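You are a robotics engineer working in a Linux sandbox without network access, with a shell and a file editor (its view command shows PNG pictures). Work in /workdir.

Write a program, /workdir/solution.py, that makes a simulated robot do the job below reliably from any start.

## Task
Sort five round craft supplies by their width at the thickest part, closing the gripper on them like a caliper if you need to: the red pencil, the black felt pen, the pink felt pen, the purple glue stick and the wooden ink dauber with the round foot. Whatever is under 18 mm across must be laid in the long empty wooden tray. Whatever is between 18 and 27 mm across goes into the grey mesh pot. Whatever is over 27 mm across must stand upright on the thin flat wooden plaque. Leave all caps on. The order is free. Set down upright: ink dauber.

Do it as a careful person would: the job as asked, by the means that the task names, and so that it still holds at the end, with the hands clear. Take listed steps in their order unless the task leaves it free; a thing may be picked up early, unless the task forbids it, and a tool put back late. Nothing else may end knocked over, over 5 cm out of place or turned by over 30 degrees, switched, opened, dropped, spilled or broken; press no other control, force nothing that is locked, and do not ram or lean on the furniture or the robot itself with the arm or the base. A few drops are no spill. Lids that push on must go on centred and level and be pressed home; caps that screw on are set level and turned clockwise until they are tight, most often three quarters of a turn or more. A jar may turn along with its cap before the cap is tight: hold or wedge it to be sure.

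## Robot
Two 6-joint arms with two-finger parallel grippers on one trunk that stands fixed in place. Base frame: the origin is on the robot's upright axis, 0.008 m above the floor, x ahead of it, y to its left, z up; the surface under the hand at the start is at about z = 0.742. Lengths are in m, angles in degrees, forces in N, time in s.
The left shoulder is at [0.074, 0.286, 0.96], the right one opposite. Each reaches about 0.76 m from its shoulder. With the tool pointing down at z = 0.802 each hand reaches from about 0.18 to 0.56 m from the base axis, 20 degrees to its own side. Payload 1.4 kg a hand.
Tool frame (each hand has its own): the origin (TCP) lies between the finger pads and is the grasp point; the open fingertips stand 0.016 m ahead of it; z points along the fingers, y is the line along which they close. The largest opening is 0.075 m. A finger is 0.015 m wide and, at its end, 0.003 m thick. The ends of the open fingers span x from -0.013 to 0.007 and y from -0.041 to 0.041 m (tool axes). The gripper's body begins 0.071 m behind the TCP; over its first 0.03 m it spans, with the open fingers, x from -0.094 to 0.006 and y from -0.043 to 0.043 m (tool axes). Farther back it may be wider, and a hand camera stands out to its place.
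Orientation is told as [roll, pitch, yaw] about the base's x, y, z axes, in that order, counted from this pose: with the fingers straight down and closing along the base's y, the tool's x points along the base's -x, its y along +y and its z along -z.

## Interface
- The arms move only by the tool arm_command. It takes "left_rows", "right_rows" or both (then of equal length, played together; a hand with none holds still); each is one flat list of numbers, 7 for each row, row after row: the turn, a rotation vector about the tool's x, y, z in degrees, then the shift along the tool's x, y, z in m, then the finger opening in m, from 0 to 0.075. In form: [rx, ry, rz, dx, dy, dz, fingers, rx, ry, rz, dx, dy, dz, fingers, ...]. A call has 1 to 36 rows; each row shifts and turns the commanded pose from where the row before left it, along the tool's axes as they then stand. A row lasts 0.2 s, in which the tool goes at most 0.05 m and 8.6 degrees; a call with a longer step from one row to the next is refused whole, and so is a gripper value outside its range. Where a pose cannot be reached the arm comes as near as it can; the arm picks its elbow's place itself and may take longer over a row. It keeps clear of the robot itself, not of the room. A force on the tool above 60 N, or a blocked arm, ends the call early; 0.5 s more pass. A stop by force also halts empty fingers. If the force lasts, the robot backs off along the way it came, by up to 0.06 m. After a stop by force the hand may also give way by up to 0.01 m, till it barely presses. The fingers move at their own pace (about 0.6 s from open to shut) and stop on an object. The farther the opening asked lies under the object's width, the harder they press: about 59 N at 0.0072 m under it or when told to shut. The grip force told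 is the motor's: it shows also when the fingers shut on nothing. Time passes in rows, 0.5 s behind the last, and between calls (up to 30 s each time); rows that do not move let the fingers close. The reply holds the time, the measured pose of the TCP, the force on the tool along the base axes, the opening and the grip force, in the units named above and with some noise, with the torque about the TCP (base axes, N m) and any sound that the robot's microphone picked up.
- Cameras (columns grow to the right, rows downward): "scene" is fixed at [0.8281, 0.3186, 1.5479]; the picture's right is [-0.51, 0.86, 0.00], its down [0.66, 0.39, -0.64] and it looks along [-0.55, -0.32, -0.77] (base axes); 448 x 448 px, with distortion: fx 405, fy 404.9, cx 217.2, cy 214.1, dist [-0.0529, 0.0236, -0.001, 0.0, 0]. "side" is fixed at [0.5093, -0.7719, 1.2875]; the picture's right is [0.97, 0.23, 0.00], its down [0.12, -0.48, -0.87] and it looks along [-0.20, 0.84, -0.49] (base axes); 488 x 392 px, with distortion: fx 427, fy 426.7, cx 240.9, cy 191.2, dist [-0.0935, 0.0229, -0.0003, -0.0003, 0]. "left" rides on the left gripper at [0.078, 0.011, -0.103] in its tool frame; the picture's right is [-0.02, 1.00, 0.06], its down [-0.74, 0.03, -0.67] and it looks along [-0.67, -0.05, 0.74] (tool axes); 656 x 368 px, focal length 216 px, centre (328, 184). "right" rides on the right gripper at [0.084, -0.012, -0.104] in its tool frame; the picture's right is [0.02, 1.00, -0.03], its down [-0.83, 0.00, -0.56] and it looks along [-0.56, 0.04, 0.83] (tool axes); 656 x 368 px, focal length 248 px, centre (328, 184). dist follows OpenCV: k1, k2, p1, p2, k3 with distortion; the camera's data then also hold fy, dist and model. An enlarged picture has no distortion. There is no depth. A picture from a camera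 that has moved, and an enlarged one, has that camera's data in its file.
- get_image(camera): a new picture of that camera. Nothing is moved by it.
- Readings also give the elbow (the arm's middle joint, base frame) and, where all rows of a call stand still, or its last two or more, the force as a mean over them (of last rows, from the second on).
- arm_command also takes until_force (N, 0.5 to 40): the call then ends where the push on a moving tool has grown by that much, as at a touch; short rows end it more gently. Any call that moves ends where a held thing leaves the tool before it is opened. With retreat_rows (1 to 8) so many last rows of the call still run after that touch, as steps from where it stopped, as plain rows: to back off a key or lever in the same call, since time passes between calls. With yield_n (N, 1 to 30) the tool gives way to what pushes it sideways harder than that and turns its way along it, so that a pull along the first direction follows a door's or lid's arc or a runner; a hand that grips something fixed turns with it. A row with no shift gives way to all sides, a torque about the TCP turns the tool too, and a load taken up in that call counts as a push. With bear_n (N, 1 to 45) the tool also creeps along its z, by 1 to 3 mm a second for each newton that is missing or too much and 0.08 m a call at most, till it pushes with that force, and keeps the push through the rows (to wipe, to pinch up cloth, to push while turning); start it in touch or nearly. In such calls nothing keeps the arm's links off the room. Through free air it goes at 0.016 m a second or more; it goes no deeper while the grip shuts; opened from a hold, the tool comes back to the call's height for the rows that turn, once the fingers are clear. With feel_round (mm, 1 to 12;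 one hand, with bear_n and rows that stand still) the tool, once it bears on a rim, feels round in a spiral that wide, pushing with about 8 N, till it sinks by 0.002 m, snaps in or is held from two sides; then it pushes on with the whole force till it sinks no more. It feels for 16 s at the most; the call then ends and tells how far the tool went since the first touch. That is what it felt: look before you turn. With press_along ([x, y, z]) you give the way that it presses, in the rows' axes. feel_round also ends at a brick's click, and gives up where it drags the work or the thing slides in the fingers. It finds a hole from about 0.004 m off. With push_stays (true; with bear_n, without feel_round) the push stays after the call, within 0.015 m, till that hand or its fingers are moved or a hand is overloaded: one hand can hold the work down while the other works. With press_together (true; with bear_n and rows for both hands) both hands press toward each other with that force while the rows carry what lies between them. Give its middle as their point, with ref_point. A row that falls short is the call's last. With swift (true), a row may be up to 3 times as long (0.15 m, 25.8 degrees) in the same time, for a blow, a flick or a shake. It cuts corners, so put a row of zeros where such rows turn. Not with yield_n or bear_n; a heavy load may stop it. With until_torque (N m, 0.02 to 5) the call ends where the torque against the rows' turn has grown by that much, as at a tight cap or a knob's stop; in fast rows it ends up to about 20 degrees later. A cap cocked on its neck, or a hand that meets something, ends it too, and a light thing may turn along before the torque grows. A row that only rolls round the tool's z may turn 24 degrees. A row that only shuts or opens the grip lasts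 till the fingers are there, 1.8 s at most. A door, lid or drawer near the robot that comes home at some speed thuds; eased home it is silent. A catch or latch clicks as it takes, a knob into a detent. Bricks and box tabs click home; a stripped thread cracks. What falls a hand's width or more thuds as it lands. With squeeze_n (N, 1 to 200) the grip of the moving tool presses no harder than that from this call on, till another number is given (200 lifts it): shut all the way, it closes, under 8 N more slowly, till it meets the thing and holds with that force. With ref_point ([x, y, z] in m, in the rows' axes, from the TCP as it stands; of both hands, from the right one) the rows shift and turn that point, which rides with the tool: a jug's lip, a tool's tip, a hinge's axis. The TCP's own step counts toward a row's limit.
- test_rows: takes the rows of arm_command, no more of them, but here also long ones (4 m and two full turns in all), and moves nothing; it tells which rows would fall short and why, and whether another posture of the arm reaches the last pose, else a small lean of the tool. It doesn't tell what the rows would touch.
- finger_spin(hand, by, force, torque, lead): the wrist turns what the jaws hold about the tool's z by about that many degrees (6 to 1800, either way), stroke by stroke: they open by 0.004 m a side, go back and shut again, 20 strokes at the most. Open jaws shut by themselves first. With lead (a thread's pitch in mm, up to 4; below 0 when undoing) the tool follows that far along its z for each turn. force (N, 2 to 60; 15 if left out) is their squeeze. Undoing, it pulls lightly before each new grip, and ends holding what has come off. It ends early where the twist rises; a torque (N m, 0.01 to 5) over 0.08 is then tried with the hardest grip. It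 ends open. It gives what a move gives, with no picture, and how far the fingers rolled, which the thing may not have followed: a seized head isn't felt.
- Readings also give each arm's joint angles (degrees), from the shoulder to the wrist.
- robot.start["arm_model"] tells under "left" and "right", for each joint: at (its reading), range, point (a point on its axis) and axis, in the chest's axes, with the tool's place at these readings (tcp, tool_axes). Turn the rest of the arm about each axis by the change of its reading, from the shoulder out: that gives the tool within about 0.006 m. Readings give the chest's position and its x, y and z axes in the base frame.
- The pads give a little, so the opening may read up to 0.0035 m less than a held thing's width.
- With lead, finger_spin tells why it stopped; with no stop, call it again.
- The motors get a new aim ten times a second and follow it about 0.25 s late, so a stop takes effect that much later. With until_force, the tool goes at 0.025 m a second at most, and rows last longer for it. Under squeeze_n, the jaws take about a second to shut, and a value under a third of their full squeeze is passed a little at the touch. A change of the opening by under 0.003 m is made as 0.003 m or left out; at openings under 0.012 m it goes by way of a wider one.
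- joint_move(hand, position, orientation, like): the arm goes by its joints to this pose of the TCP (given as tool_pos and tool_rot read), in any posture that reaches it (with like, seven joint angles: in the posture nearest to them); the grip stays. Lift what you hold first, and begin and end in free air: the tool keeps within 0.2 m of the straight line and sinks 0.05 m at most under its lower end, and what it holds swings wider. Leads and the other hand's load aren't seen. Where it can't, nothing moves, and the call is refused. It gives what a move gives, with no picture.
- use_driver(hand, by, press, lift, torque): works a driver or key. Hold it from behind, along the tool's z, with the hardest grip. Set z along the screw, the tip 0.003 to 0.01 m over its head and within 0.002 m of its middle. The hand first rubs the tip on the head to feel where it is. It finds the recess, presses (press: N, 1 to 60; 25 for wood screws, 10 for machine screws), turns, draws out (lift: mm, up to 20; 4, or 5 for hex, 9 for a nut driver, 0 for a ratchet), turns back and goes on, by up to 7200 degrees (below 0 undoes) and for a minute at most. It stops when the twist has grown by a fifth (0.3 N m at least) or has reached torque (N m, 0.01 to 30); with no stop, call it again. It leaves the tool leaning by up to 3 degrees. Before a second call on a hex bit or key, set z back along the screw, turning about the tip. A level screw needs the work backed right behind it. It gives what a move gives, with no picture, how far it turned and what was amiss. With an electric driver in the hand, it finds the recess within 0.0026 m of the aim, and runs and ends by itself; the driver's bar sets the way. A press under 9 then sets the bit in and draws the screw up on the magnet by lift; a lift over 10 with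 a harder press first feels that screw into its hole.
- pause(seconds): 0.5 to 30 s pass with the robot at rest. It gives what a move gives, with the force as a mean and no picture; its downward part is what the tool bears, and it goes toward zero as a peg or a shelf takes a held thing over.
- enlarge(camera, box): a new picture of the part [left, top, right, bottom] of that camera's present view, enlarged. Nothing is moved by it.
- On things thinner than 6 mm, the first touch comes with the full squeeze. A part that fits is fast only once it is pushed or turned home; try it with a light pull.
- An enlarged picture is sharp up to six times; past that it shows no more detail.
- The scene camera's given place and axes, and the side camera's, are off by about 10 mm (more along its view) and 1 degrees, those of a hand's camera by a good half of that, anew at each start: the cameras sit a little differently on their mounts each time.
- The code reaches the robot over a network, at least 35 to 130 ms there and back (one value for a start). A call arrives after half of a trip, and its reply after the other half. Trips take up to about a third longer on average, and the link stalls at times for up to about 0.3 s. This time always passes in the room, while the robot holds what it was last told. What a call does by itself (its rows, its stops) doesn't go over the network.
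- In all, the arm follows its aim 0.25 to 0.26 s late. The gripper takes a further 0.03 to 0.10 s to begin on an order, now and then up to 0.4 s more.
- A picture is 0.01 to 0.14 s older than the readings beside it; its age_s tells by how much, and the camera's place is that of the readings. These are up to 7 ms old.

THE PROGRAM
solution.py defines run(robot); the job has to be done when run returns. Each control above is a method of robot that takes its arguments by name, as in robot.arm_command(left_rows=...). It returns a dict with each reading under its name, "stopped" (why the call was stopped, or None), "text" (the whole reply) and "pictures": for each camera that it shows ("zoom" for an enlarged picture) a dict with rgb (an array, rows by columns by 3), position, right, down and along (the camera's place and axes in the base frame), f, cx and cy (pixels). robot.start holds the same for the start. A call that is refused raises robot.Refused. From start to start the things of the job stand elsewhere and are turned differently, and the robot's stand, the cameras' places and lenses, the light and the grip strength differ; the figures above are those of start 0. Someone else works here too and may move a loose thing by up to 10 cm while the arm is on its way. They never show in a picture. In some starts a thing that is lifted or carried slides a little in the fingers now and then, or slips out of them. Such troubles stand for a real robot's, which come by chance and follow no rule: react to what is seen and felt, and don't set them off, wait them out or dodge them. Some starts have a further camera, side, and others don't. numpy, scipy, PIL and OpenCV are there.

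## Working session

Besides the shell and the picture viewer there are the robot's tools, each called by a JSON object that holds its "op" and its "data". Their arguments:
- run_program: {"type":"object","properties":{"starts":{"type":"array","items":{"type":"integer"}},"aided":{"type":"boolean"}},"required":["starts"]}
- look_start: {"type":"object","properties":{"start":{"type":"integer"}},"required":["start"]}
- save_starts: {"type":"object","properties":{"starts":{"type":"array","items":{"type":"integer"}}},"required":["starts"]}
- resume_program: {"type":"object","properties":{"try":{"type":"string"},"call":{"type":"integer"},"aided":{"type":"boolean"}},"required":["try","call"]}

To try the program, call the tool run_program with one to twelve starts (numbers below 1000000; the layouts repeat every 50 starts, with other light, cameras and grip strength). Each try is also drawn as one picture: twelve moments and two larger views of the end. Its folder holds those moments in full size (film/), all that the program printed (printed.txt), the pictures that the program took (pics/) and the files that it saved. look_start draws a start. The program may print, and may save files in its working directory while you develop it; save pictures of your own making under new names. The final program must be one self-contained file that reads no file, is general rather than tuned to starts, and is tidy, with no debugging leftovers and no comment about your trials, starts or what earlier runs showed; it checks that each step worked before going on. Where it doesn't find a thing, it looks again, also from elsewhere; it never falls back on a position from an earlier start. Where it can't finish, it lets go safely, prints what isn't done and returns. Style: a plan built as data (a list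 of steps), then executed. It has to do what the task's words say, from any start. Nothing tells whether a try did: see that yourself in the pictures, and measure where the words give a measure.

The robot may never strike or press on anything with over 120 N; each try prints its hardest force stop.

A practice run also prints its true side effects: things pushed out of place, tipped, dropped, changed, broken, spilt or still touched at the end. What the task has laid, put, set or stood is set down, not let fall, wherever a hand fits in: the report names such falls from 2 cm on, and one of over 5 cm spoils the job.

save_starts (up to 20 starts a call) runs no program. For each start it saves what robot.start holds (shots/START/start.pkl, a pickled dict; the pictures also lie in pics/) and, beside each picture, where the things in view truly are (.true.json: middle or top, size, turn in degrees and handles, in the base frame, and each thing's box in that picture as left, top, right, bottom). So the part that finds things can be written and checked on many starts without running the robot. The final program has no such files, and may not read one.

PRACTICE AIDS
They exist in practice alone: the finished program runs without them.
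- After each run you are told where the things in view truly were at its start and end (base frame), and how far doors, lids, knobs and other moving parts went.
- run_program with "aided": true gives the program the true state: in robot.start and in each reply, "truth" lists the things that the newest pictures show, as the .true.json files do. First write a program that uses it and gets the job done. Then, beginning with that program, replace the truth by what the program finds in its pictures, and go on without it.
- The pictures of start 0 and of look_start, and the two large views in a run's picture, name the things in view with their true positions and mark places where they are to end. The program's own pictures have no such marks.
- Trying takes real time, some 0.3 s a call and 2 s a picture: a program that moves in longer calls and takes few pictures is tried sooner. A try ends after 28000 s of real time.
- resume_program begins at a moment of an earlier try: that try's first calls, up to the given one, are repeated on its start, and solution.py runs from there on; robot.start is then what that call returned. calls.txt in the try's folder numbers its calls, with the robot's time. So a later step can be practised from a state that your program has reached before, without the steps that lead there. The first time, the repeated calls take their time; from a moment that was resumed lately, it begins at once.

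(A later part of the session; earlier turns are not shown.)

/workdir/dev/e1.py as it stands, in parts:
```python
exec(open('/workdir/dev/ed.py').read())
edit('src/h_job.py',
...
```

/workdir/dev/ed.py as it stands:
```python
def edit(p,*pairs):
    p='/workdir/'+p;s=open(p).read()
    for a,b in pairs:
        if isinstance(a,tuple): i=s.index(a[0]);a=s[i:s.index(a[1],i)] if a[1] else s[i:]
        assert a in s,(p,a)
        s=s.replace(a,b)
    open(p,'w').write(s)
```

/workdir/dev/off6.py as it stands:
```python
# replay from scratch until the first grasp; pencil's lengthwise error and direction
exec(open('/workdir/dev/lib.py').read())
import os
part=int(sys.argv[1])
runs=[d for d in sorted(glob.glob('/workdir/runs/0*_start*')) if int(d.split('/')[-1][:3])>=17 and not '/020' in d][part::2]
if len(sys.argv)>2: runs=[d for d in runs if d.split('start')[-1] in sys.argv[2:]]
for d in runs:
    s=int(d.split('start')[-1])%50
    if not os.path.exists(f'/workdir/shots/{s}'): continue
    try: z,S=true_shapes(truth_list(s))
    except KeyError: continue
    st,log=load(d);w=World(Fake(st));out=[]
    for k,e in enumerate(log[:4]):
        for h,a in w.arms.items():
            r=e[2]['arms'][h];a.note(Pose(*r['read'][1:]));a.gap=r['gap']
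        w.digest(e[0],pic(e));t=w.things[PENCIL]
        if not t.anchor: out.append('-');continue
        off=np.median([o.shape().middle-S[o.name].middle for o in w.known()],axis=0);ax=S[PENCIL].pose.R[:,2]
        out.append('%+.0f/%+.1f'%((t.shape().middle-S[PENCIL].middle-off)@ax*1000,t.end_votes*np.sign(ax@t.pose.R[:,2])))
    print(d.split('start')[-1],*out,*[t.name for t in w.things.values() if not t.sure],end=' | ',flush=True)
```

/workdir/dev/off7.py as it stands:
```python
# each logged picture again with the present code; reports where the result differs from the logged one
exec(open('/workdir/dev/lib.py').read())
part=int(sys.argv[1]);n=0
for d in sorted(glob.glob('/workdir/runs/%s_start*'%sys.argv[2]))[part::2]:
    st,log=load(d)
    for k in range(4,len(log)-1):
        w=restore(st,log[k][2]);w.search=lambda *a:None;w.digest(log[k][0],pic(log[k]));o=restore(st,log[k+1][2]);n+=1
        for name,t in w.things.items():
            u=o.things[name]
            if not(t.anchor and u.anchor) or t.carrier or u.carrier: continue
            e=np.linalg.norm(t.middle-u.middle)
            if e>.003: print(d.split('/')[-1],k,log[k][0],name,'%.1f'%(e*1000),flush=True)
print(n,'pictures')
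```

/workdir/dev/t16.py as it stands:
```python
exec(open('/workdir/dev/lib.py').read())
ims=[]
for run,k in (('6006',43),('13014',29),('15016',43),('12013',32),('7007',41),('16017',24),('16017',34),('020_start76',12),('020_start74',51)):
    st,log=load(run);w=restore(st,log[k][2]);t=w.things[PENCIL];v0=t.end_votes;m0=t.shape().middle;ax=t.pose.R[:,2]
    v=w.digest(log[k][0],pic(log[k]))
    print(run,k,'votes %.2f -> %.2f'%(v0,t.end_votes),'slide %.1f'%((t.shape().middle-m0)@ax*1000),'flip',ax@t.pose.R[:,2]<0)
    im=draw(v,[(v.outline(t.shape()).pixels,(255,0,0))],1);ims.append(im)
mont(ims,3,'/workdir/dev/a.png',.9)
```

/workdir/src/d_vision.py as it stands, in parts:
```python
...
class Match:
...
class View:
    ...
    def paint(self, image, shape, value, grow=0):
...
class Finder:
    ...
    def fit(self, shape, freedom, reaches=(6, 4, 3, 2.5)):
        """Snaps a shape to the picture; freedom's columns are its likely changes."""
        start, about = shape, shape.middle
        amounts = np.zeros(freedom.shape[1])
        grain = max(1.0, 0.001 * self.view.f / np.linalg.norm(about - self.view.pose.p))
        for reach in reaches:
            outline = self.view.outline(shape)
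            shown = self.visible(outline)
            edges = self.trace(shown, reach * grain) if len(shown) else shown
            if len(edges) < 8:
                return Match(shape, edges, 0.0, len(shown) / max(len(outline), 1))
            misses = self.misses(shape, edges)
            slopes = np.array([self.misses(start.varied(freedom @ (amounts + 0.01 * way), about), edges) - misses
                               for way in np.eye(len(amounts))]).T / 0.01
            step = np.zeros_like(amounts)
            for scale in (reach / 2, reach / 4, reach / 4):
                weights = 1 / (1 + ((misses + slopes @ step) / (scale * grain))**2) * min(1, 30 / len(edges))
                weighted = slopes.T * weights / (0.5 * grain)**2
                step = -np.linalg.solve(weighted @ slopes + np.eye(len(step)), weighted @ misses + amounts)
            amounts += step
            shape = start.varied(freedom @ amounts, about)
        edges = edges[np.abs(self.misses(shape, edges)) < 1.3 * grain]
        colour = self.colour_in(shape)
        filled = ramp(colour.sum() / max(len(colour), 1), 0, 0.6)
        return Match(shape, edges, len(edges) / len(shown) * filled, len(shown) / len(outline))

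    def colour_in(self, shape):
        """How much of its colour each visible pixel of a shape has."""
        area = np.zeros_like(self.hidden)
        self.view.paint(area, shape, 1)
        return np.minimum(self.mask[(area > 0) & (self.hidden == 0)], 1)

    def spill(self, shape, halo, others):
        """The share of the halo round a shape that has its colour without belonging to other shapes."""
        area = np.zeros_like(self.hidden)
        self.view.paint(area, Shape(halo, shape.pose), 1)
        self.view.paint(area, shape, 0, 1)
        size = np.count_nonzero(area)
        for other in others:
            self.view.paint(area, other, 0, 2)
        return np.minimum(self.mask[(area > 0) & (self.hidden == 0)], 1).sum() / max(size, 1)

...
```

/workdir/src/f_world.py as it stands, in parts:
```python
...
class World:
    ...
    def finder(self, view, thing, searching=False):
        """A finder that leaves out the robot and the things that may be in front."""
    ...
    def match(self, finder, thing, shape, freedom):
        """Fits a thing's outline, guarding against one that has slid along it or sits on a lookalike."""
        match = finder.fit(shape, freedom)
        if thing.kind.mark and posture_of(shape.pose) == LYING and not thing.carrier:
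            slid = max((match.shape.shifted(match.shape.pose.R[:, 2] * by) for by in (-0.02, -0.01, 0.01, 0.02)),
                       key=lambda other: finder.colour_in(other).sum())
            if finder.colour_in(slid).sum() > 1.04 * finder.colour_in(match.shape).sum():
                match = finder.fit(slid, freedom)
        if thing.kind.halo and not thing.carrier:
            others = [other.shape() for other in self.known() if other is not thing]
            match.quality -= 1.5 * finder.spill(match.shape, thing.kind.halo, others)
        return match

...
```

View /workdir/dev/a.png

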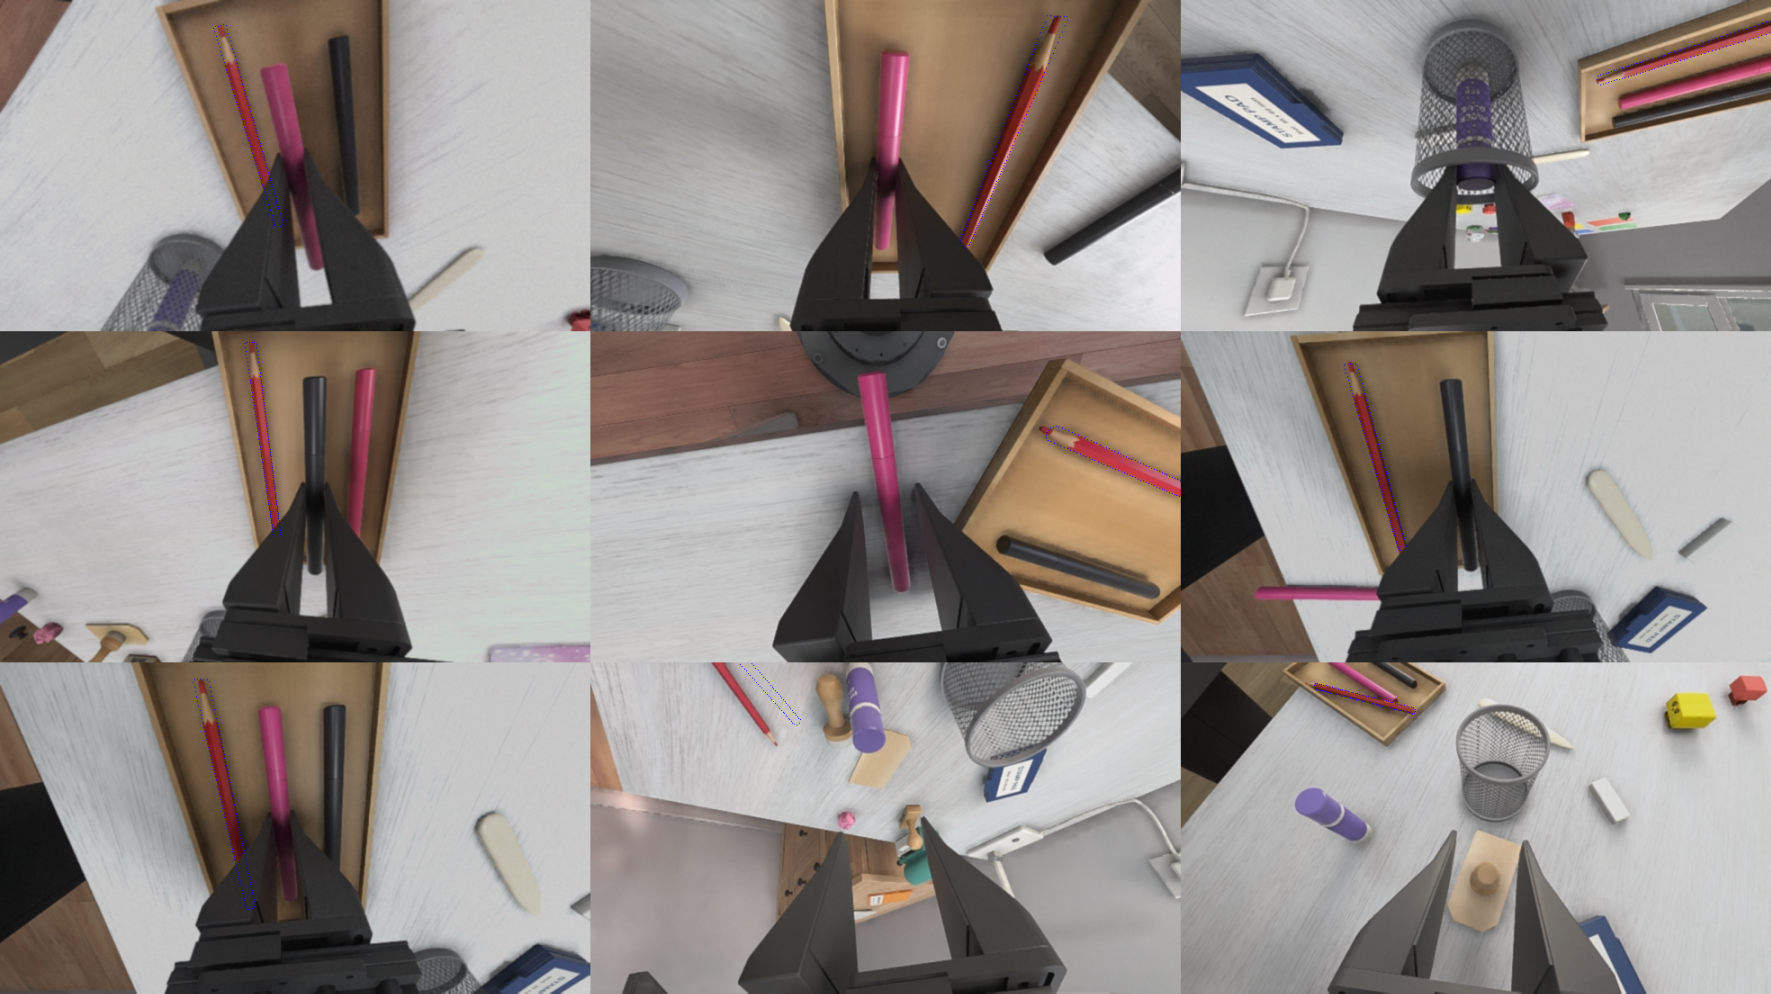

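```bash
cd /workdir && export OMP_NUM_THREADS=1 && python - <<'E'
exec(open('dev/ed.py').read())
edit('src/d_vision.py',(("        colour = self.colour_in(shape)","    def spill("),
'''        return Match(shape, edges, len(edges) / len(shown) * min(1, self.fill(shape)[1] / 0.6),
                     len(shown) / len(outline))

    def fill(self, shape):
        """How much of a shape's visible area has its colour, in pixels and as a share."""
        area = np.zeros_like(self.hidden)
        self.view.paint(area, shape, 1)
        values = np.minimum(self.mask[(area > 0) & (self.hidden == 0)], 1)
        return values.sum() / np.array([1, max(len(values), 1)])

'''))
edit('src/f_world.py',
("""key=lambda other: finder.colour_in(other).sum())
            if finder.colour_in(slid).sum() > 1.04 * finder.colour_in(match.shape).sum():""",
"""key=lambda other: finder.fill(other).prod())
            if np.all(finder.fill(slid) > 1.03 * finder.fill(match.shape)):"""))
E
sed -i 's/w.search=lambda \*a:None;//' dev/off7.py
python dev/t16.py; python dev/off6.py 0 18024 2001 6006; python dev/off6.py 1 18024 2001 6006; echo; (python dev/off7.py 0 '02[12]' > /tmp/p0 2>&1 & python dev/off7.py 1 '02[12]' > /tmp/p1 2>&1; wait); cat /tmp/p0 /tmp/p1 | grep -v 021_start9010
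```

```text
6006 43 votes 3.02 -> 3.21 slide 0.3 flip False
13014 29 votes 2.65 -> 2.83 slide 0.2 flip False
15016 43 votes 2.50 -> 2.82 slide 0.0 flip False
12013 32 votes 3.13 -> 2.88 slide 0.1 flip False
7007 41 votes 2.63 -> 2.68 slide -0.4 flip False
16017 24 votes 2.61 -> 2.88 slide 0.6 flip False
16017 34 votes 3.08 -> 2.95 slide -0.0 flip False
020_start76 12 votes 3.25 -> 3.25 slide -0.0 flip False
020_start74 51 votes 0.04 -> 0.04 slide 0.2 flip False
2001 +16/-0.0 +6/+0.6 +1/+1.8 +0/+3.0 | 6006 -3/+0.8 +9/+0.1 +4/+0.9 +3/+1.1 | 18024 +27/-0.0 +23/-0.6 +1/+0.4 +0/+1.3 | 
021_start1000 38 right pink felt pen 9.5
021_start1000 39 right pink felt pen 4.8
021_start8008 29 right pink felt pen 12.7
021_start8008 31 right pink felt pen 12.7
566 pictures
582 pictures
```

```bash
cd /workdir && cat mk.sh && wc -l src/*.py && ls && ls tries 2>/dev/null | tail -5; cat dev/s.sh
```

```text
cd /workdir; if [ "$1" = final ]; then cat src/*.py > solution.py; else cat src/*.py dev/harness.py $@ > solution.py; fi; python -m py_compile solution.py && wc -l solution.py
   86 src/a_head.py
  109 src/b_robot.py
  108 src/c_things.py
  262 src/d_vision.py
  192 src/e_arm.py
  339 src/f_world.py
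  171 src/g_plan.py
  260 src/h_job.py
 1527 total
__pycache__
dev
mk.sh
pics
runs
shots
solution.py
src
start0
# summary of the latest (or given) run
cd /workdir/runs; r=${1:-$(ls | tail -1 | cut -c1-3)}
for d in $(ls -d ${r}_start* | sort -t t -k3 -n); do echo "== $d $(grep '^    #' $d/out.txt | tail -1 | awk '{print $1,$2}') $(grep -o 'glue stick: [0-9.]*' $d/out.txt| head -1)"; grep -n -E "TROUBLE|CRASH|Error|PRINT Not|thud|-> False" $d/out.txt | cut -c1-${2:-170} | head -${3:-8}; done
```

```bash
cd /workdir && cat src/a_head.py src/b_robot.py src/c_things.py
```

```text
"""Sort five round craft supplies by their width into a tray, a pot or onto a plaque.

The places of the things and the errors of the arms and cameras are kept in one
Kalman filter, which is fed with the outlines found in each picture.  The job is
a list of steps; each step looks, acts and checks what came of it.
"""
from dataclasses import dataclass, field
from functools import partial
from itertools import combinations, product

import cv2
import numpy as np
from scipy.spatial import ConvexHull
from scipy.spatial.transform import Rotation

HANDS = ("left", "right")
UP = np.array([0.0, 0.0, 1.0])
FINGERS_DOWN = np.diag([-1.0, 1.0, -1.0])
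DEG = np.pi / 180


class Trouble(Exception):
    """A step did not work out."""


# --------------------------------------------------------------------------- geometry

@dataclass
class Pose:
    p: np.ndarray
    R: np.ndarray

    def __matmul__(self, other):
        return Pose(self.p + self.R @ other.p, self.R @ other.R)

    def inverse(self):
        return Pose(-self.R.T @ self.p, self.R.T)

    def apply(self, points):
        return points @ self.R.T + self.p

    def shifted(self, by):
        return Pose(self.p + by, self.R)

    def nudged(self, twist):
        """Shifted by twist[:3] and turned about its own origin by twist[3:]."""
        return Pose(self.p + twist[:3], turn(twist[3:]) @ self.R)

    def twist_to(self, other):
        return np.r_[other.p - self.p, rotvec(other.R @ self.R.T)]


def turn(vector):
    return cv2.Rodrigues(np.array(vector, float))[0]


def rotvec(matrix):
    return cv2.Rodrigues(np.ascontiguousarray(matrix))[0].ravel()


def unit(vectors):
    return vectors / (np.linalg.norm(vectors, axis=-1, keepdims=True) + 1e-12)


def wrapped(angle):
    return (angle + np.pi) % (2 * np.pi) - np.pi


def yaw_of(way):
    return np.arctan2(way[1], way[0])


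def ramp(value, zero, one):
    return np.clip((value - zero) / (one - zero), 0, 1)


def lathe(*profile, sides=24):
    """Points of a round body about z, from pairs of radius and height in mm."""
    angles = np.linspace(0, 2 * np.pi, sides, endpoint=False)
    return np.array([(r * np.cos(a), r * np.sin(a), z) for r, z in profile for a in angles]) / 1000


def block(xs, ys, zs):
    """The points of a box at these places along its axes, given in mm."""
    return np.array(list(product(xs, ys, zs)), float) / 1000


# --------------------------------------------------------------------------- the robot's build

TIP = 0.016
WIDE_OPEN = 0.075
SHOULDER_BAR = block((-110, 168), (-455, 455), (785, 845))
BAR_LIMIT = (0.187, 0.857)      # what sticks out of a hand has to stay ahead of this x or above this z
COLUMN_LIMIT = 0.097            # and its camera so far from the column of an arm
KNUCKLES = block((-92,), (-45, 45), (-38,))
HAND_BODY = block((-94, 6), (-48, 48), (-101, -62))
WRIST = block((-84, -4), (-40, 40), (-215, -101))
BALL = unit(np.array([way for way in product((-1.0, 0.0, 1.0), repeat=3) if any(way)]))
# Cuts through a finger from its tip up, in mm: place along z, back edge along x, thickness.
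FINGER_BOUNDS = ((16, -6.4, 2.5), (-9, -31, 7), (-26, -52, 13), (-40, -95, 18), (-62, -95, 26))
FINGER_OUTLINE = ((15.7, -6.4, 2.4), (-11, -26.3, 7.2), (-25.4, -34.8, 13))


def finger_parts(opening, cuts=FINGER_BOUNDS):
    """Convex pieces of both fingers in the tool frame."""
    inner, parts = opening * 500 + 0.4, []
    for side in (-1, 1):
        corners = [block((back, 6.4), (side * inner, side * (inner + thick)), (z,)) for z, back, thick in cuts]
        parts += [np.vstack(pair) for pair in zip(corners, corners[1:])]
    return parts


def capsule(start, end, radius):
    return np.vstack([centre + radius * BALL for centre in np.linspace(start, end, 4)])


def tool_axes(yaw, tilt=0.0):
    """Tool pointing down, camera behind it as seen along yaw, fingertips swung ahead by tilt."""
    return turn(UP * yaw) @ turn([0, -tilt, 0]) @ FINGERS_DOWN


class Linkage:
    """Closed-form inverse kinematics of one arm, built from its description."""

    def __init__(self, model, chest):
        used = [i for i, axis in enumerate(model["axis"]) if np.any(axis)]
        points = np.array(model["point"])[used] + chest
        axes = np.array(model["axis"])[used]
        tool = Pose(np.array(model["tcp"]) + chest, np.array(model["tool_axes"]).T)
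        knuckle = points[5] + axes[5] * ((points[4] - points[5]) @ axes[5])
        self.knuckle = tool.inverse().apply(knuckle)
        self.foot = np.r_[points[0, :2], points[1, 2]]
        chain = np.array([self.foot, *points[1:4], knuckle])
        self.lengths = np.linalg.norm(np.diff(chain, axis=0), axis=1)
        self.limits = np.radians(model["range"])[used]
        angles, _, own_axes = self.solve(tool)
        self.signs = np.sign(np.sum(axes * own_axes, axis=1))
        self.zero = np.radians(model["at"])[used] - self.signs * angles

    def solve(self, tool):
        """The six joints' angles, places and axes for a tool pose."""
        offset, upper, fore, wrist_link = self.lengths
        knuckle = tool.apply(self.knuckle)
        heading = self.heading(knuckle)
        out = np.array([np.cos(heading), np.sin(heading), 0])
        across = np.array([-out[1], out[0], 0])
        x, y, z = tool.R.T
        pitch = np.arctan2(z @ out, -z[2])
        hinge = np.cos(pitch) * out + np.sin(pitch) * UP
        shoulder = self.foot + offset * out
        wrist = knuckle - wrist_link * (np.sin(pitch) * out - np.cos(pitch) * UP)
        reach, rise = (wrist - shoulder) @ out, wrist[2] - shoulder[2]
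        bend = np.arccos(min(1, max(-1, (reach**2 + rise**2 - upper**2 - fore**2) / (2 * upper * fore))))
        lift = np.arctan2(rise, reach) + np.arctan2(fore * np.sin(bend), upper + fore * np.cos(bend))
        elbow = shoulder + upper * (np.cos(lift) * out + np.sin(lift) * UP)
        angles = [heading, -lift, bend, lift - bend - pitch,
                  np.arcsin(min(1, max(-1, z @ across))), np.arctan2(hinge @ y, -hinge @ x)]
        return (np.array(angles), np.array([self.foot, shoulder, elbow, wrist, knuckle, knuckle]),
                np.array([UP, across, across, across, hinge, z]))

    def slack(self, tool):
        """How far the joint nearest to its end, or the elbow from straight, may still turn."""
        angles = self.solve(tool)[0]
        readings = self.zero + self.signs * angles
        return min(*(readings - self.limits[:, 0]), *(self.limits[:, 1] - readings), angles[2] - 20 * DEG)

    def heading(self, point):
        return yaw_of(point - self.foot)

    def jacobian(self, tool):
        _, points, axes = self.solve(tool)
        return np.hstack([np.cross(axes, tool.p - points), axes]).T

    def links(self, tool):
        """Convex pieces that enclose the arm."""
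        _, (_, shoulder, elbow, wrist, knuckle, _), axes = self.solve(tool)
        return [capsule(shoulder - 0.12 * UP, shoulder, 0.045), capsule(shoulder, elbow, 0.045),
                capsule(elbow + 0.04 * UP, wrist, 0.055), capsule(wrist, knuckle + 0.07 * axes[5], 0.038),
                capsule(knuckle, knuckle + 0.06 * axes[4], 0.04)]

    def between(self, start, end, step, turn_step=7 * DEG):
        """Poses on a way to end that bends round the arm's foot; the wrist rolls round its open side."""
        ends = []
        for pose in (start, end):
            z = pose.R[:, 2]
            swing = unit(np.cross(-UP, z)) * np.arccos(np.clip(-z[2], -1, 1))
            heading = self.heading(pose.p)
            yaw = wrapped(yaw_of(-turn(-swing) @ pose.R[:, 0]) - heading) + heading
            radius = np.linalg.norm((pose.p - self.foot)[:2])
            ends.append(np.r_[radius, 0, pose.p[2] - self.foot[2], heading, yaw, turn(-UP * yaw) @ swing])
        change = ends[1] - ends[0]
        length = np.linalg.norm(change[:4] * [1, 1, 1, max(ends[0][0], ends[1][0])])
        count = int(np.ceil(max(length / step, np.linalg.norm(change[4:]) / turn_step, 1)))
        return [Pose(self.foot + turn(UP * at[3]) @ at[:3], turn(UP * at[4]) @ turn(at[5:]) @ FINGERS_DOWN)
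                for at in np.linspace(ends[0], ends[1], count + 1)[1:]]


# --------------------------------------------------------------------------- the things

@dataclass(frozen=True)
class Mark:
    """What tells the ends of a thing apart: a patch that differs from what lies a step to either side of it."""
    span: tuple             # along the thing's axis
    radius: float
    step: tuple             # across and along the axis


@dataclass(frozen=True)
class Kind:
    """What a thing looks like.  Its own z runs from its foot along its axis."""
    colour: str
    parts: list             # convex pieces that show the colour
    width: float
    length: float
    spread: tuple           # by what share width and length may differ from these
    postures: tuple         # the usual one first
    turns: float = np.pi    # the turn after which its outline is the same again
    grip: float = 1.0       # its width where it is gripped, as a share of that at the thickest part
    halo: tuple = ()        # room round it that is free of its colour, unlike that round a lookalike
    mark: Mark = None


def tag_outline():
    corners = [(-50, 28), (38, 28), (50, 16)]
    return np.vstack([block((x,), (-y, y), (0, 4)) for x, y in corners])


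PENCIL, BLACK_PEN, PINK_PEN = "red pencil", "black felt pen", "pink felt pen"
GLUE, DAUBER = "glue stick", "ink dauber"
TRAY, POT, PLAQUE = "tray", "pot", "plaque"
STANDING, LYING = "standing", "lying"
FELT_PEN = [lathe((6.2, 0), (6.2, 132.5), sides=16)]
KINDS = {
    TRAY: Kind("wood", [block((-99, 99), (-61.5, 61.5), (0, 12))], 0.123, 0.012, (0.005, 0.01), (STANDING,)),
    PINK_PEN: Kind("pink", FELT_PEN, 0.0124, 0.133, (0.03, 0.005), (LYING,)),
    PENCIL: Kind("red", [lathe((3.9, 0), (3.9, 155), sides=12)], 0.0075, 0.175, (0.03, 0.01), (LYING,),
                 mark=Mark((0.160, 0.173), 0, (0.007, 0))),
    BLACK_PEN: Kind("black", FELT_PEN, 0.0124, 0.133, (0.03, 0.005), (LYING,)),
    GLUE: Kind("purple", [lathe((12, 13.5), (12, 86.5), (11, 87.5))], 0.024, 0.0875,
               (0.05, 0.05), (STANDING, LYING), mark=Mark((0.06, 0.065), 0.012, (0, 0.005))),
    PLAQUE: Kind("wood", [tag_outline()], 0.056, 0.004, (0.007, 0.01), (STANDING,), 2 * np.pi),
    DAUBER: Kind("dark wood", [lathe((15.6, 10), (15.6, 16), (7.5, 22)), lathe((7.5, 22), (7.2, 36)),
                               lathe((7.2, 36), (11, 48), (12, 57.5), (8, 64.2))], 0.0312, 0.0645,
                 (0.05, 0.02), (STANDING, LYING), 2 * np.pi, grip=0.75, halo=(lathe((28, 8), (28, 20)),)),
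    POT: Kind("grey", [lathe((41, 0), (41, 7)), lathe((39.5, 7), (39.5, 94)), lathe((41.5, 94), (41.5, 98))],
              0.083, 0.099, (0.05, 0.05), (STANDING,)),
}
SUPPLIES = (PENCIL, BLACK_PEN, PINK_PEN, GLUE, DAUBER)
FLAT = (TRAY, PLAQUE)
TRAY_WALLS = [block(xs, ys, (0, 12)) for side in (-1, 1)
              for xs, ys in (((-99, 99), (58.5 * side, 61.5 * side)), ((96 * side, 99 * side), (-61.5, 61.5)))]
FLOOR_HEIGHT = {TRAY: 0.003, POT: 0.004, PLAQUE: 0.004}


def destination(width):
    return TRAY if width < 0.018 else POT if width <= 0.027 else PLAQUE


def skin(name):
    """Points a few mm apart on the parts of a thing that a hand could meet."""
    kind = KINDS[name]
    if name in FLAT:
        x, y, z = kind.parts[0].max(axis=0) * 1000 - [1.5, 1.5, 0]
        return np.vstack([block(np.linspace(-x, x, 50), (-y, y), (z,)), block((-x, x), np.linspace(-y, y, 30), (z,))])
    heights = np.linspace(0, kind.length * 1000, int(kind.length / 0.005))
    return lathe(*[(kind.width * 500, z) for z in heights], sides=4 * int(kind.width / 0.005))


@dataclass
class Shape:
    """Convex pieces, stretched and put in a place."""
    parts: list
    pose: Pose
    stretch: np.ndarray = field(default_factory=lambda: np.ones(3))

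    def place(self, points):
        return self.pose.apply(points * self.stretch)

    def shifted(self, by):
        return Shape(self.parts, self.pose.shifted(by), self.stretch)

    def varied(self, change, about):
        """Moved by the twist change[:6] round the point about, stretched by change[6:]."""
        R = turn(change[3:6])
        pose = Pose(about + change[:3] + R @ (self.pose.p - about), R @ self.pose.R)
        return Shape(self.parts, pose, self.stretch * np.exp(change[[6, 6, 7]]))

    @property
    def middle(self):
        points = np.vstack(self.parts)
        return self.place((points.min(axis=0) + points.max(axis=0)) / 2)


def resting_pose(kind, posture, spot, yaw, stretch):
    """The pose of a thing whose middle is over the spot that it rests on."""
    if posture == STANDING:
        return Pose(spot, turn(UP * yaw))
    R = turn(UP * yaw) @ turn([0, np.pi / 2, 0])
    return Pose(spot + UP * kind.width * stretch[0] / 2 - R[:, 2] * kind.length * stretch[2] / 2, R)


def posture_of(pose):
    return STANDING if abs(pose.R[2, 2]) > 0.7 else LYING
```

```bash
cd /workdir && cat src/d_vision.py src/e_arm.py
```

```text
# --------------------------------------------------------------------------- pictures

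# Hue limits in degrees and least chroma, in the plane of log(R/G) and log(B/G) against the table's grey.
HUES = {"red": (-22, 21, 0.28), "orange": (-37, 0, 0.6), "pink": (15, 46, 0.36), "purple": (52, 92, 0.2),
        "wood": (-88, -28, 0.14)}
EDGE_NOISE = 0.7


def sample(image, pixels):
    """Values of an image at a two-dimensional array of pixel places."""
    return cv2.remap(image, pixels.astype(np.float32), None, cv2.INTER_LINEAR, borderMode=cv2.BORDER_REPLICATE)


def camera_pose(picture):
    axes = np.array([picture["right"], picture["down"], picture["along"]]).T
    return Pose(np.array(picture["position"], float), Rotation.from_matrix(axes).as_matrix())


@dataclass
class Edges:
    """Points of a shape, and where the picture shows its outline to pass them."""
    points: np.ndarray
    pixels: np.ndarray
    normals: np.ndarray

    def __getitem__(self, which):
        return Edges(self.points[which], self.pixels[which], self.normals[which])

    def __len__(self):
        return len(self.points)


@dataclass
class Match:
    shape: Shape
    edges: Edges
    quality: float          # how well the visible outline and the colour agree, 0 to 1
    shown: float            # the share of the outline that is in view

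    @property
    def evidence(self):
        return np.clip((self.quality - 0.58) / 0.35, -1, 1) * self.shown ** (0.5 if self.quality > 0.58 else 1)


class View:
    """A picture without distortion, its colour masks and its camera."""

    def __init__(self, picture, table, white=None):
        self.f = picture["f"]
        self.centre = np.array([picture["cx"], picture["cy"]]) - 0.5
        rgb = np.ascontiguousarray(picture["rgb"])
        if "dist" in picture:
            def lens(fy):
                return np.array([[self.f, 0, self.centre[0]], [0, fy, self.centre[1]], [0, 0, 1]])
            rgb = cv2.undistort(rgb, lens(picture["fy"]), np.array(picture["dist"], float), None, lens(self.f))
        self.pose = self.told = camera_pose(picture)
        self.size = np.array(rgb.shape[1::-1])
        self.noise = EDGE_NOISE
        self.eye = self.unknowns = self.robot = None    # the pose from the unknowns; these; where the robot shows
        self.rgb = cv2.GaussianBlur(rgb.astype(np.float32), (0, 0), 0.6) + 8
        self.white = self.table_colour(table, white)
        self.rgb /= self.white
        self.masks = self.colour_masks()

    def project(self, points, pose=None):
        pose = pose or self.pose
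        local = (points - pose.p) @ pose.R
        depth = local[..., 2]
        return local[..., :2] / np.maximum(depth, 1e-3)[..., None] * self.f + self.centre, depth

    def inside(self, pixels, margin=0):
        return np.all((pixels >= margin) & (pixels <= self.size - 1 - margin), axis=-1)

    def table_colour(self, table, before):
        """The colour of the bare table, which is about as it was before in this camera, or about grey."""
        spots = np.mgrid[0.24:0.7:0.005, -0.36:0.55:0.005, 0:1].reshape(3, -1).T + UP * table
        pixels = self.project(spots)[0]
        pixels = pixels[self.inside(pixels)].astype(int)
        white, leeway = (np.full(3, 180.0), 0.3) if before is None else (before, 0.15)
        for colours in (self.rgb[pixels[:, 1], pixels[:, 0]], self.rgb[::4, ::4].reshape(-1, 3)):
            colours = colours[(np.ptp(np.log(colours / white), axis=1) < leeway) & (colours[:, 1] > 0.5 * white[1])]
            if len(colours) > 100:
                low, high = np.percentile(colours[:, 1], [50, 95])
                return np.median(colours[(colours[:, 1] >= low) & (colours[:, 1] <= high)], axis=0)
        return white

    def colour_masks(self):
        logs = np.log(self.rgb)
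        red, blue = logs[..., 0] - logs[..., 1], logs[..., 2] - logs[..., 1]
        hue, chroma, light = np.degrees(np.arctan2(blue, red)), np.hypot(red, blue), logs.mean(axis=2)
        masks = {name: ramp(hue, low - 5, low + 5) * ramp(hue, high + 5, high - 5)
                 * ramp(chroma, 0.7 * least, 1.3 * least) for name, (low, high, least) in HUES.items()}
        masks["red"] = np.maximum(masks["red"], masks["orange"])
        masks["pink"] = np.maximum(masks["pink"], masks["red"] * cv2.dilate(masks["pink"], np.ones((7, 7))))
        masks["dark wood"] = masks["wood"] * 3 * ramp(red + 0.3 * chroma - 0.15 * light, 0.15, 0.9)
        masks["black"] = 2 * ramp(light + 1.4 * chroma, -0.45, -1.25)
        masks["grey"] = ramp(light, -0.1, -0.6) * ramp(chroma, 0.2, 0.12)
        return {name: mask.astype(np.float32) for name, mask in masks.items()}

    def paint(self, image, shape, value, grow=0):
        for part in shape.parts:
            points = shape.place(part)
            ahead = self.project(points)[1] - 0.01
            front, back = np.nonzero((ahead > 0)[:, None] & (ahead <= 0))
            share = (ahead[front] / (ahead[front] - ahead[back]))[:, None]
            pixels = self.project(np.vstack([points[ahead > 0], points[front] * (1 - share) + points[back] * share]))[0]
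            if len(pixels) > 2:
                hull = cv2.convexHull(np.round(pixels).astype(np.int32))
                cv2.fillConvexPoly(image, hull, value)
                if grow:
                    cv2.polylines(image, [hull], True, value, 2 * grow)

    def outline(self, shape, spacing=2.5):
        """Evenly spread points on a shape's silhouette, with their outward normals."""
        hulls, found = [], []
        for part in shape.parts:
            pixels, depth = self.project(shape.place(part))
            if depth.min() < 0.015:
                continue
            ring = cv2.convexHull(pixels.astype(np.float32), returnPoints=False)[:, 0]
            after = np.roll(ring, -1)
            sides = pixels[after] - pixels[ring]
            normals = unit(np.c_[sides[:, 1], -sides[:, 0]])
            way = np.r_[0, np.cumsum(np.linalg.norm(sides, axis=1))]
            count = int(np.clip(way[-1] / spacing, 12, 400 / spacing))
            at = np.interp((np.arange(count) + 0.5) * way[-1] / count, way, np.arange(len(way)))
            side, share = at.astype(int), (at % 1)[:, None]
            hulls.append((normals, np.sum(normals * pixels[ring], axis=1)))
            found.append((part[ring[side]] * (1 - share) + part[after[side]] * share, normals[side]))
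        if not found:
            return Edges(np.zeros((0, 3)), np.zeros((0, 2)), np.zeros((0, 2)))
        points, normals = (np.vstack(column) for column in zip(*found))
        edges = Edges(points, self.project(shape.place(points))[0], normals)
        for normals, reach in hulls if len(hulls) > 1 else []:
            edges = edges[np.any((edges.pixels + 1.5 * edges.normals) @ normals.T > reach + 0.5, axis=1)]
        return edges

    def lookup(self, image, pixels, beyond):
        columns, rows = np.moveaxis(np.clip(np.round(pixels), 0, self.size - 1).astype(int), -1, 0)
        return np.where(self.inside(pixels), image[rows, columns], beyond)


class Finder:
    """Looks for shapes of one colour in a view, leaving out what is hidden."""

    def __init__(self, view, mask, hidden):
        self.view, self.mask, self.hidden = view, mask, hidden

    def visible(self, edges):
        clear = [self.view.lookup(self.hidden, edges.pixels + step * edges.normals, 1) == 0 for step in (-2, 0, 3)]
        return edges[np.all(clear, axis=0)]

    def scores(self, shape, shifts, slop):
        """For each shift of the shape: how much of its colour lies inside it, and how little outside."""
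        view = self.view
        edges = view.outline(shape, spacing=7)
        if not len(edges):
            return np.zeros(len(shifts))
        rim = shape.place(edges.points)
        outward = edges.normals @ view.pose.R[:, :2].T
        pixel = view.project(rim)[1][:, None] / view.f
        thinnest = min(np.sort(np.ptp(part, axis=0))[1] for part in shape.parts)
        probes = np.array([rim - outward * min(slop + 0.002, 0.4 * thinnest), rim + outward * (slop + 2 * pixel)])
        pixels = view.project(probes + shifts[:, None, None])[0]
        values = view.lookup(self.mask, pixels, 0)
        seen = np.all(view.lookup(self.hidden, pixels, 1) == 0, axis=1)
        contrast = np.clip(values[:, 0] - values[:, 1], -1, 1) * seen
        return contrast.sum(axis=1) / (0.75 * seen.sum(axis=1) + 0.25 * len(edges))

    def trace(self, edges, reach):
        """Moves outline points along their normals to where the colour ends."""
        steps = np.arange(-reach - 3, reach + 3.25, 0.5)
        pixels = edges.pixels[:, None] + steps[:, None] * edges.normals[:, None]
        mask, rgb = sample(self.mask, pixels), sample(self.view.rgb, pixels)
        drop = cv2.filter2D(mask, -1, np.array([[1, 1, 1, 0, 0, 0, -1, -1, -1]]) / 3)
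        sharp = np.linalg.norm(np.gradient(rgb, axis=1), axis=2)
        merit = np.maximum(drop, 0) * np.sqrt(sharp) * (1 - 0.4 * np.abs(steps) / reach) * (np.abs(steps) <= reach)
        rows, rough = np.arange(len(edges)), merit.argmax(axis=1)
        peak = np.clip((sharp * (np.abs(steps - steps[rough, None]) <= 1.5)).argmax(axis=1), 1, len(steps) - 2)
        before, top, after = (sharp[rows, peak + k] for k in (-1, 0, 1))
        fine = np.clip(0.25 * (after - before) / np.maximum(2 * top - before - after, 1e-6), -0.5, 0.5)
        moved = edges.pixels + (steps[peak] + fine)[:, None] * edges.normals
        return Edges(edges.points, moved, edges.normals)[(drop[rows, rough] > 0.15) & (top > 0.012)]

    def misses(self, shape, edges):
        return np.sum((self.view.project(shape.place(edges.points))[0] - edges.pixels) * edges.normals, axis=1)

    def fit(self, shape, freedom, reaches=(6, 4, 3, 2.5)):
        """Snaps a shape to the picture; freedom's columns are its likely changes."""
        start, about = shape, shape.middle
        amounts = np.zeros(freedom.shape[1])
        grain = max(1.0, 0.001 * self.view.f / np.linalg.norm(about - self.view.pose.p))
        for reach in reaches:
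            outline = self.view.outline(shape)
            shown = self.visible(outline)
            edges = self.trace(shown, reach * grain) if len(shown) else shown
            if len(edges) < 8:
                return Match(shape, edges, 0.0, len(shown) / max(len(outline), 1))
            misses = self.misses(shape, edges)
            slopes = np.array([self.misses(start.varied(freedom @ (amounts + 0.01 * way), about), edges) - misses
                               for way in np.eye(len(amounts))]).T / 0.01
            step = np.zeros_like(amounts)
            for scale in (reach / 2, reach / 4, reach / 4):
                weights = 1 / (1 + ((misses + slopes @ step) / (scale * grain))**2) * min(1, 30 / len(edges))
                weighted = slopes.T * weights / (0.5 * grain)**2
                step = -np.linalg.solve(weighted @ slopes + np.eye(len(step)), weighted @ misses + amounts)
            amounts += step
            shape = start.varied(freedom @ amounts, about)
        edges = edges[np.abs(self.misses(shape, edges)) < 1.3 * grain]
        return Match(shape, edges, len(edges) / len(shown) * min(1, self.fill(shape)[1] / 0.6),
                     len(shown) / len(outline))

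    def fill(self, shape):
        """How much of a shape's visible area has its colour, in pixels and as a share."""
        area = np.zeros_like(self.hidden)
        self.view.paint(area, shape, 1)
        values = np.minimum(self.mask[(area > 0) & (self.hidden == 0)], 1)
        return values.sum() / np.array([1, max(len(values), 1)])

    def spill(self, shape, halo, others):
        """The share of the halo round a shape that has its colour without belonging to other shapes."""
        area = np.zeros_like(self.hidden)
        self.view.paint(area, Shape(halo, shape.pose), 1)
        self.view.paint(area, shape, 0, 1)
        size = np.count_nonzero(area)
        for other in others:
            self.view.paint(area, other, 0, 2)
        return np.minimum(self.mask[(area > 0) & (self.hidden == 0)], 1).sum() / max(size, 1)

    def sweep(self, kind, posture, spots, stretch, count=4):
        """The shapes that score best among those resting on any of the spots, each in another place."""
        def resting(spot, yaw):
            return Shape(kind.parts, resting_pose(kind, posture, spot, yaw, stretch), stretch)

        pixels = self.view.project(spots + UP * resting(np.zeros(3), 0).middle[2])[0]
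        spots = spots[self.view.lookup(cv2.dilate(self.mask, None) * (self.hidden == 0), pixels, 0) > 0.3]
        is_round = posture == STANDING and kind.length > kind.width
        yaws = [0] if is_round else np.arange(0, kind.turns, min(10 * DEG, 1.5 * kind.width / kind.length))
        tiles, found = np.floor(spots[:, :2] / 0.1) @ [100, 1], []
        for tile in np.unique(tiles):
            here = spots[tiles == tile]
            centre = here.mean(axis=0)
            scores = np.array([self.scores(resting(centre, yaw), here - centre, 0.003) for yaw in yaws])
            yaw, spot = np.unravel_index(scores.argmax(), scores.shape)
            found.append((scores.max(), resting(here[spot], yaws[yaw])))
        return [shape for score, shape in sorted(found, key=lambda entry: -entry[0])[:count] if score > 0.2]

    def mark_shown(self, shape, mark):
        """By how much a mark shows better at its place than it would with the shape turned end for end."""
        heights, places = np.vstack(shape.parts)[:, 2], np.linspace(*mark.span, 9)
        along = shape.pose.R[:, 2]
        across = unit(np.cross(along, self.view.pose.p - shape.middle))
        points = shape.place(np.array([places, heights.min() + heights.max() - places])[..., None] * UP)
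        points += np.cross(across, along) * mark.radius
        step = np.dot(mark.step, [across, along])
        pixels = self.view.project(np.array([points, points - step, points + step]))[0]
        patch, *sides = (sample(self.view.rgb, row) for row in pixels)
        shown = ramp(np.linalg.norm(patch - sides, axis=-1).min(axis=0).mean(axis=1), 0, 0.3)
        shown[self.view.lookup(self.hidden, pixels, 1).any(axis=(0, 2))] = 0.25
        return shown[0] - shown[1]


# --------------------------------------------------------------------------- estimation

def sigmas_of(shift, angle):
    """Sigmas of a twist, from one in mm and one in degrees (each may be three)."""
    return np.r_[np.ones(3) * shift / 1000, np.ones(3) * angle * DEG]


class Belief:
    """An iterated Kalman filter whose unknowns are addressed by arrays of indices."""

    def __init__(self):
        self.x, self.P = np.zeros(0), np.zeros((0, 0))

    def add(self, sigmas):
        group = np.arange(len(sigmas)) + len(self.x)
        self.x, self.P = np.pad(self.x, (0, len(group))), np.pad(self.P, (0, len(group)))
        self.loosen(group, sigmas)
        return group

    def loosen(self, group, sigmas, keep=1.0):
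        """Keeps a share of what is known of some unknowns, and adds fresh doubt."""
        self.x[group] *= keep
        self.P[group] *= keep
        self.P[:, group] *= keep
        self.P[group, group] += np.square(sigmas)

    @staticmethod
    def linearise(function, x, group, step=1e-4):
        value = function(x)
        return value, np.array([function(x + step * way) - value for way in np.eye(len(x))[group]]).T / step

    def covariance(self, function, group):
        slopes = self.linearise(function, self.x, group)[1]
        return slopes @ self.P[np.ix_(group, group)] @ slopes.T

    def update(self, misses, group, gate=np.inf):
        """Brings misses, given in units of their noise, toward zero, unless they are too much of a surprise."""
        x = self.x
        for _ in range(3):
            value, slopes = self.linearise(misses, x, group)
            news = slopes @ (x - self.x)[group] - value
            shared = self.P[:, group] @ slopes.T
            weight = np.linalg.inv(slopes @ shared[group] + np.eye(len(value)))
            before, x = x, self.x + shared @ weight @ news
            if np.abs(x - before)[group].max() < 0.003:
                break
        if news @ weight @ news > gate:
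            return False
        shrunk = self.P - shared @ weight @ shared.T
        self.x, self.P = x, (shrunk + shrunk.T) / 2
        return True


# --------------------------------------------------------------------------- the arms

class Arm:
    """Moves one arm.  Poses are true ones, as far as they are known, unless they are called read."""
    PLAY = sigmas_of(1.6, 0.35)
    FRICTION = np.radians([0.18, 0.52, 0.42, 0.33, 0.3, 0.27])     # by how much a moving joint trails its aim

    def __init__(self, robot, hand, belief):
        self.robot, self.hand, self.belief = robot, hand, belief
        self.side = 1 if hand == "left" else -1
        self.linkage = Linkage(robot.start["arm_model"][hand], np.array(robot.start["chest position"]))
        self.play = belief.add(self.PLAY)
        self.unknowns = np.r_[belief.add(np.radians([0.7, 0.8, 0.8, 4.5, 3, 3])),
                              belief.add(sigmas_of(6, 0.8)), self.play]
        self.wrist_shift = self.linkage.jacobian(Pose(np.array([0.4, 0.2 * self.side, 0.85]), FINGERS_DOWN))[:3, 3:]
        self.read = self.aim = self.read_pose(robot.start)
        self.note(self.read)
        self.gap = robot.start[f"{hand}_grip_width"]
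        self.opening = WIDE_OPEN
        self.aim_doubt = 0.0        # after a row that fell short, the aim has to be found again from the readings
        self.mount = self.read.inverse() @ camera_pose(robot.start["pictures"][hand])
        self.mount_error = belief.add(sigmas_of(6, 0.7))
        self.camera_body = capsule(np.array([0, 0, -0.115]), self.mount.apply(-0.014 * UP), 0.026)

    def read_pose(self, reply):
        turned = Rotation.from_euler("xyz", reply[f"{self.hand}_tool_rot"], degrees=True)
        return Pose(np.array(reply[f"{self.hand}_tool_pos"], float), turned.as_matrix() @ FINGERS_DOWN)

    def error_slopes(self, read):
        """How the tool is displaced by offsets of the joints, of the arm's foot, and by play."""
        joints, foot = self.linkage.jacobian(read), np.eye(6)
        joints[:3, 3:] -= self.wrist_shift
        foot[:3, 3:] = np.cross(np.eye(3), read.p - self.linkage.foot).T
        return np.hstack([joints, foot, np.eye(6)])

    def note(self, read):
        """Takes a new reading; the farther the arm has moved, the less of its play is still known."""
        way = np.linalg.norm(self.read.twist_to(read) / sigmas_of(250, 90))
        keep = np.exp(-way - min(0.15, 20 * way))
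        self.belief.loosen(self.play, self.PLAY * np.sqrt(1 - keep**2), keep)
        self.read, self.slopes = read, self.error_slopes(read)

    def tool(self, x=None):
        return self.read.nudged(self.slopes @ (self.belief.x if x is None else x)[self.unknowns])

    def camera(self, x):
        return self.tool(x) @ self.mount.nudged(x[self.mount_error])

    def reading_at(self, tool):
        read = tool
        for _ in range(2):
            read = tool.nudged(-self.error_slopes(read) @ self.belief.x[self.unknowns])
        return read

    def slack(self, tool):
        """How well a pose is within reach and clear of the robot's body, as an angle; negative if it is not."""
        if tool.R[2, 2] > -0.2 or self.linkage.slack(tool) < -19 * DEG:
            return -np.inf
        read = self.reading_at(tool)
        off_bar = (read.apply(np.vstack([self.mount.p, KNUCKLES]))[:, ::2] - BAR_LIMIT).max(axis=1).min()
        to_column = np.linalg.norm(np.abs(read.apply(self.mount.p)[:2]) - np.abs(self.linkage.foot[:2]))
        return min(self.linkage.slack(read), min(off_bar, to_column - COLUMN_LIMIT) / 0.06)

    def within_reach(self, pose):
        """The pose, leant as little as is needed to reach it."""
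        across = turn(UP * self.linkage.heading(pose.p))[:, 1]
        leant = (Pose(pose.p, turn(-across * lean * DEG) @ pose.R) for lean in sorted(range(-20, 70, 2), key=abs))
        return next((other for other in leant if self.slack(other) > 2 * DEG), pose)

    def path(self, start, end, step=0.03):
        return [self.within_reach(pose) for pose in self.linkage.between(start, end, step)]

    def aims_through(self, reads, step):
        aims = [self.aim]
        for read in reads:
            aims += self.linkage.between(aims[-1], read, step, 8 * DEG)
        return aims[1:] + 2 * aims[-1:]

    def rows(self, aims):
        steps = [before.inverse() @ after for before, after in zip([self.aim] + aims, aims)]
        return {f"{self.hand}_rows": [float(number) for step in steps
                                      for number in (*np.degrees(rotvec(step.R)), *step.p, self.opening)]}

    def take_in(self, reply):
        self.note(self.read_pose(reply))
        self.gap = reply[f"{self.hand}_grip_width"]

    @property
    def shut_on_nothing(self):
        return self.opening == 0 and self.gap < 0.003

    def rest(self):
        self.take_in(self.robot.pause(seconds=1.0))

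    def follow(self, aims, **options):
        """Sends the arm through the aims and checks that it, and what it holds, got there."""
        for first in range(0, len(aims), 36):
            part = aims[first:first + 36]
            reply = self.robot.arm_command(**self.rows(part), **options)
            self.take_in(reply)
            short = part[-1].twist_to(self.read)
            if reply["stopped"]:
                self.aim, self.aim_doubt = self.read, 0.0
                raise Trouble(reply["stopped"])
            self.aim_doubt = 1.0 if "out of reach" in reply["text"] else self.aim_doubt / (1 + self.aim_doubt)
            self.aim = part[-1].nudged(short * self.aim_doubt)
            if np.linalg.norm(short / sigmas_of(35, 12)) > 1:
                raise Trouble(f"the {self.hand} arm did not get there")
            if self.shut_on_nothing:
                raise Trouble(f"the {self.hand} hand is empty")

    def move(self, *poses, step=0.03):
        """Goes through the poses by that step for each row, and lingers at each so as not to cut corners."""
        way = []
        for start, end in zip((self.tool(), *poses), poses):
            way += way[-1:] * 2 + self.path(start, end, step)
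        self.follow(self.aims_through(map(self.reading_at, way), 0.045))

    def ease_to(self, pose, tries, within=0.0015):
        """A short, slow move that makes up for the joints' friction."""
        goal = self.reading_at(self.within_reach(pose))
        slopes = self.linkage.jacobian(goal)
        for attempt in range(tries):
            rest = self.read.twist_to(goal)
            if np.linalg.norm(rest * [0.8, 0.8, 1, 0.04, 0.04, 0.04]) < within:
                break
            ways = np.clip(np.linalg.solve(slopes, rest) / (0.2 * DEG), -1, 1)
            aim = goal.nudged(slopes @ (self.FRICTION * ways) * (1 + 0.2 * attempt))
            self.follow(self.aims_through([aim], 0.005))

    def set_fingers(self, opening, **options):
        self.opening = float(np.clip(opening, 0, WIDE_OPEN))
        self.follow([self.aim] * 3, **options)

    def station(self, x, y, z, yaw, tilt):
        """A pose given for the left arm, on this arm's side."""
        return Pose(np.array([x, y * self.side, z]), tool_axes(yaw * self.side * DEG, tilt * DEG))
```

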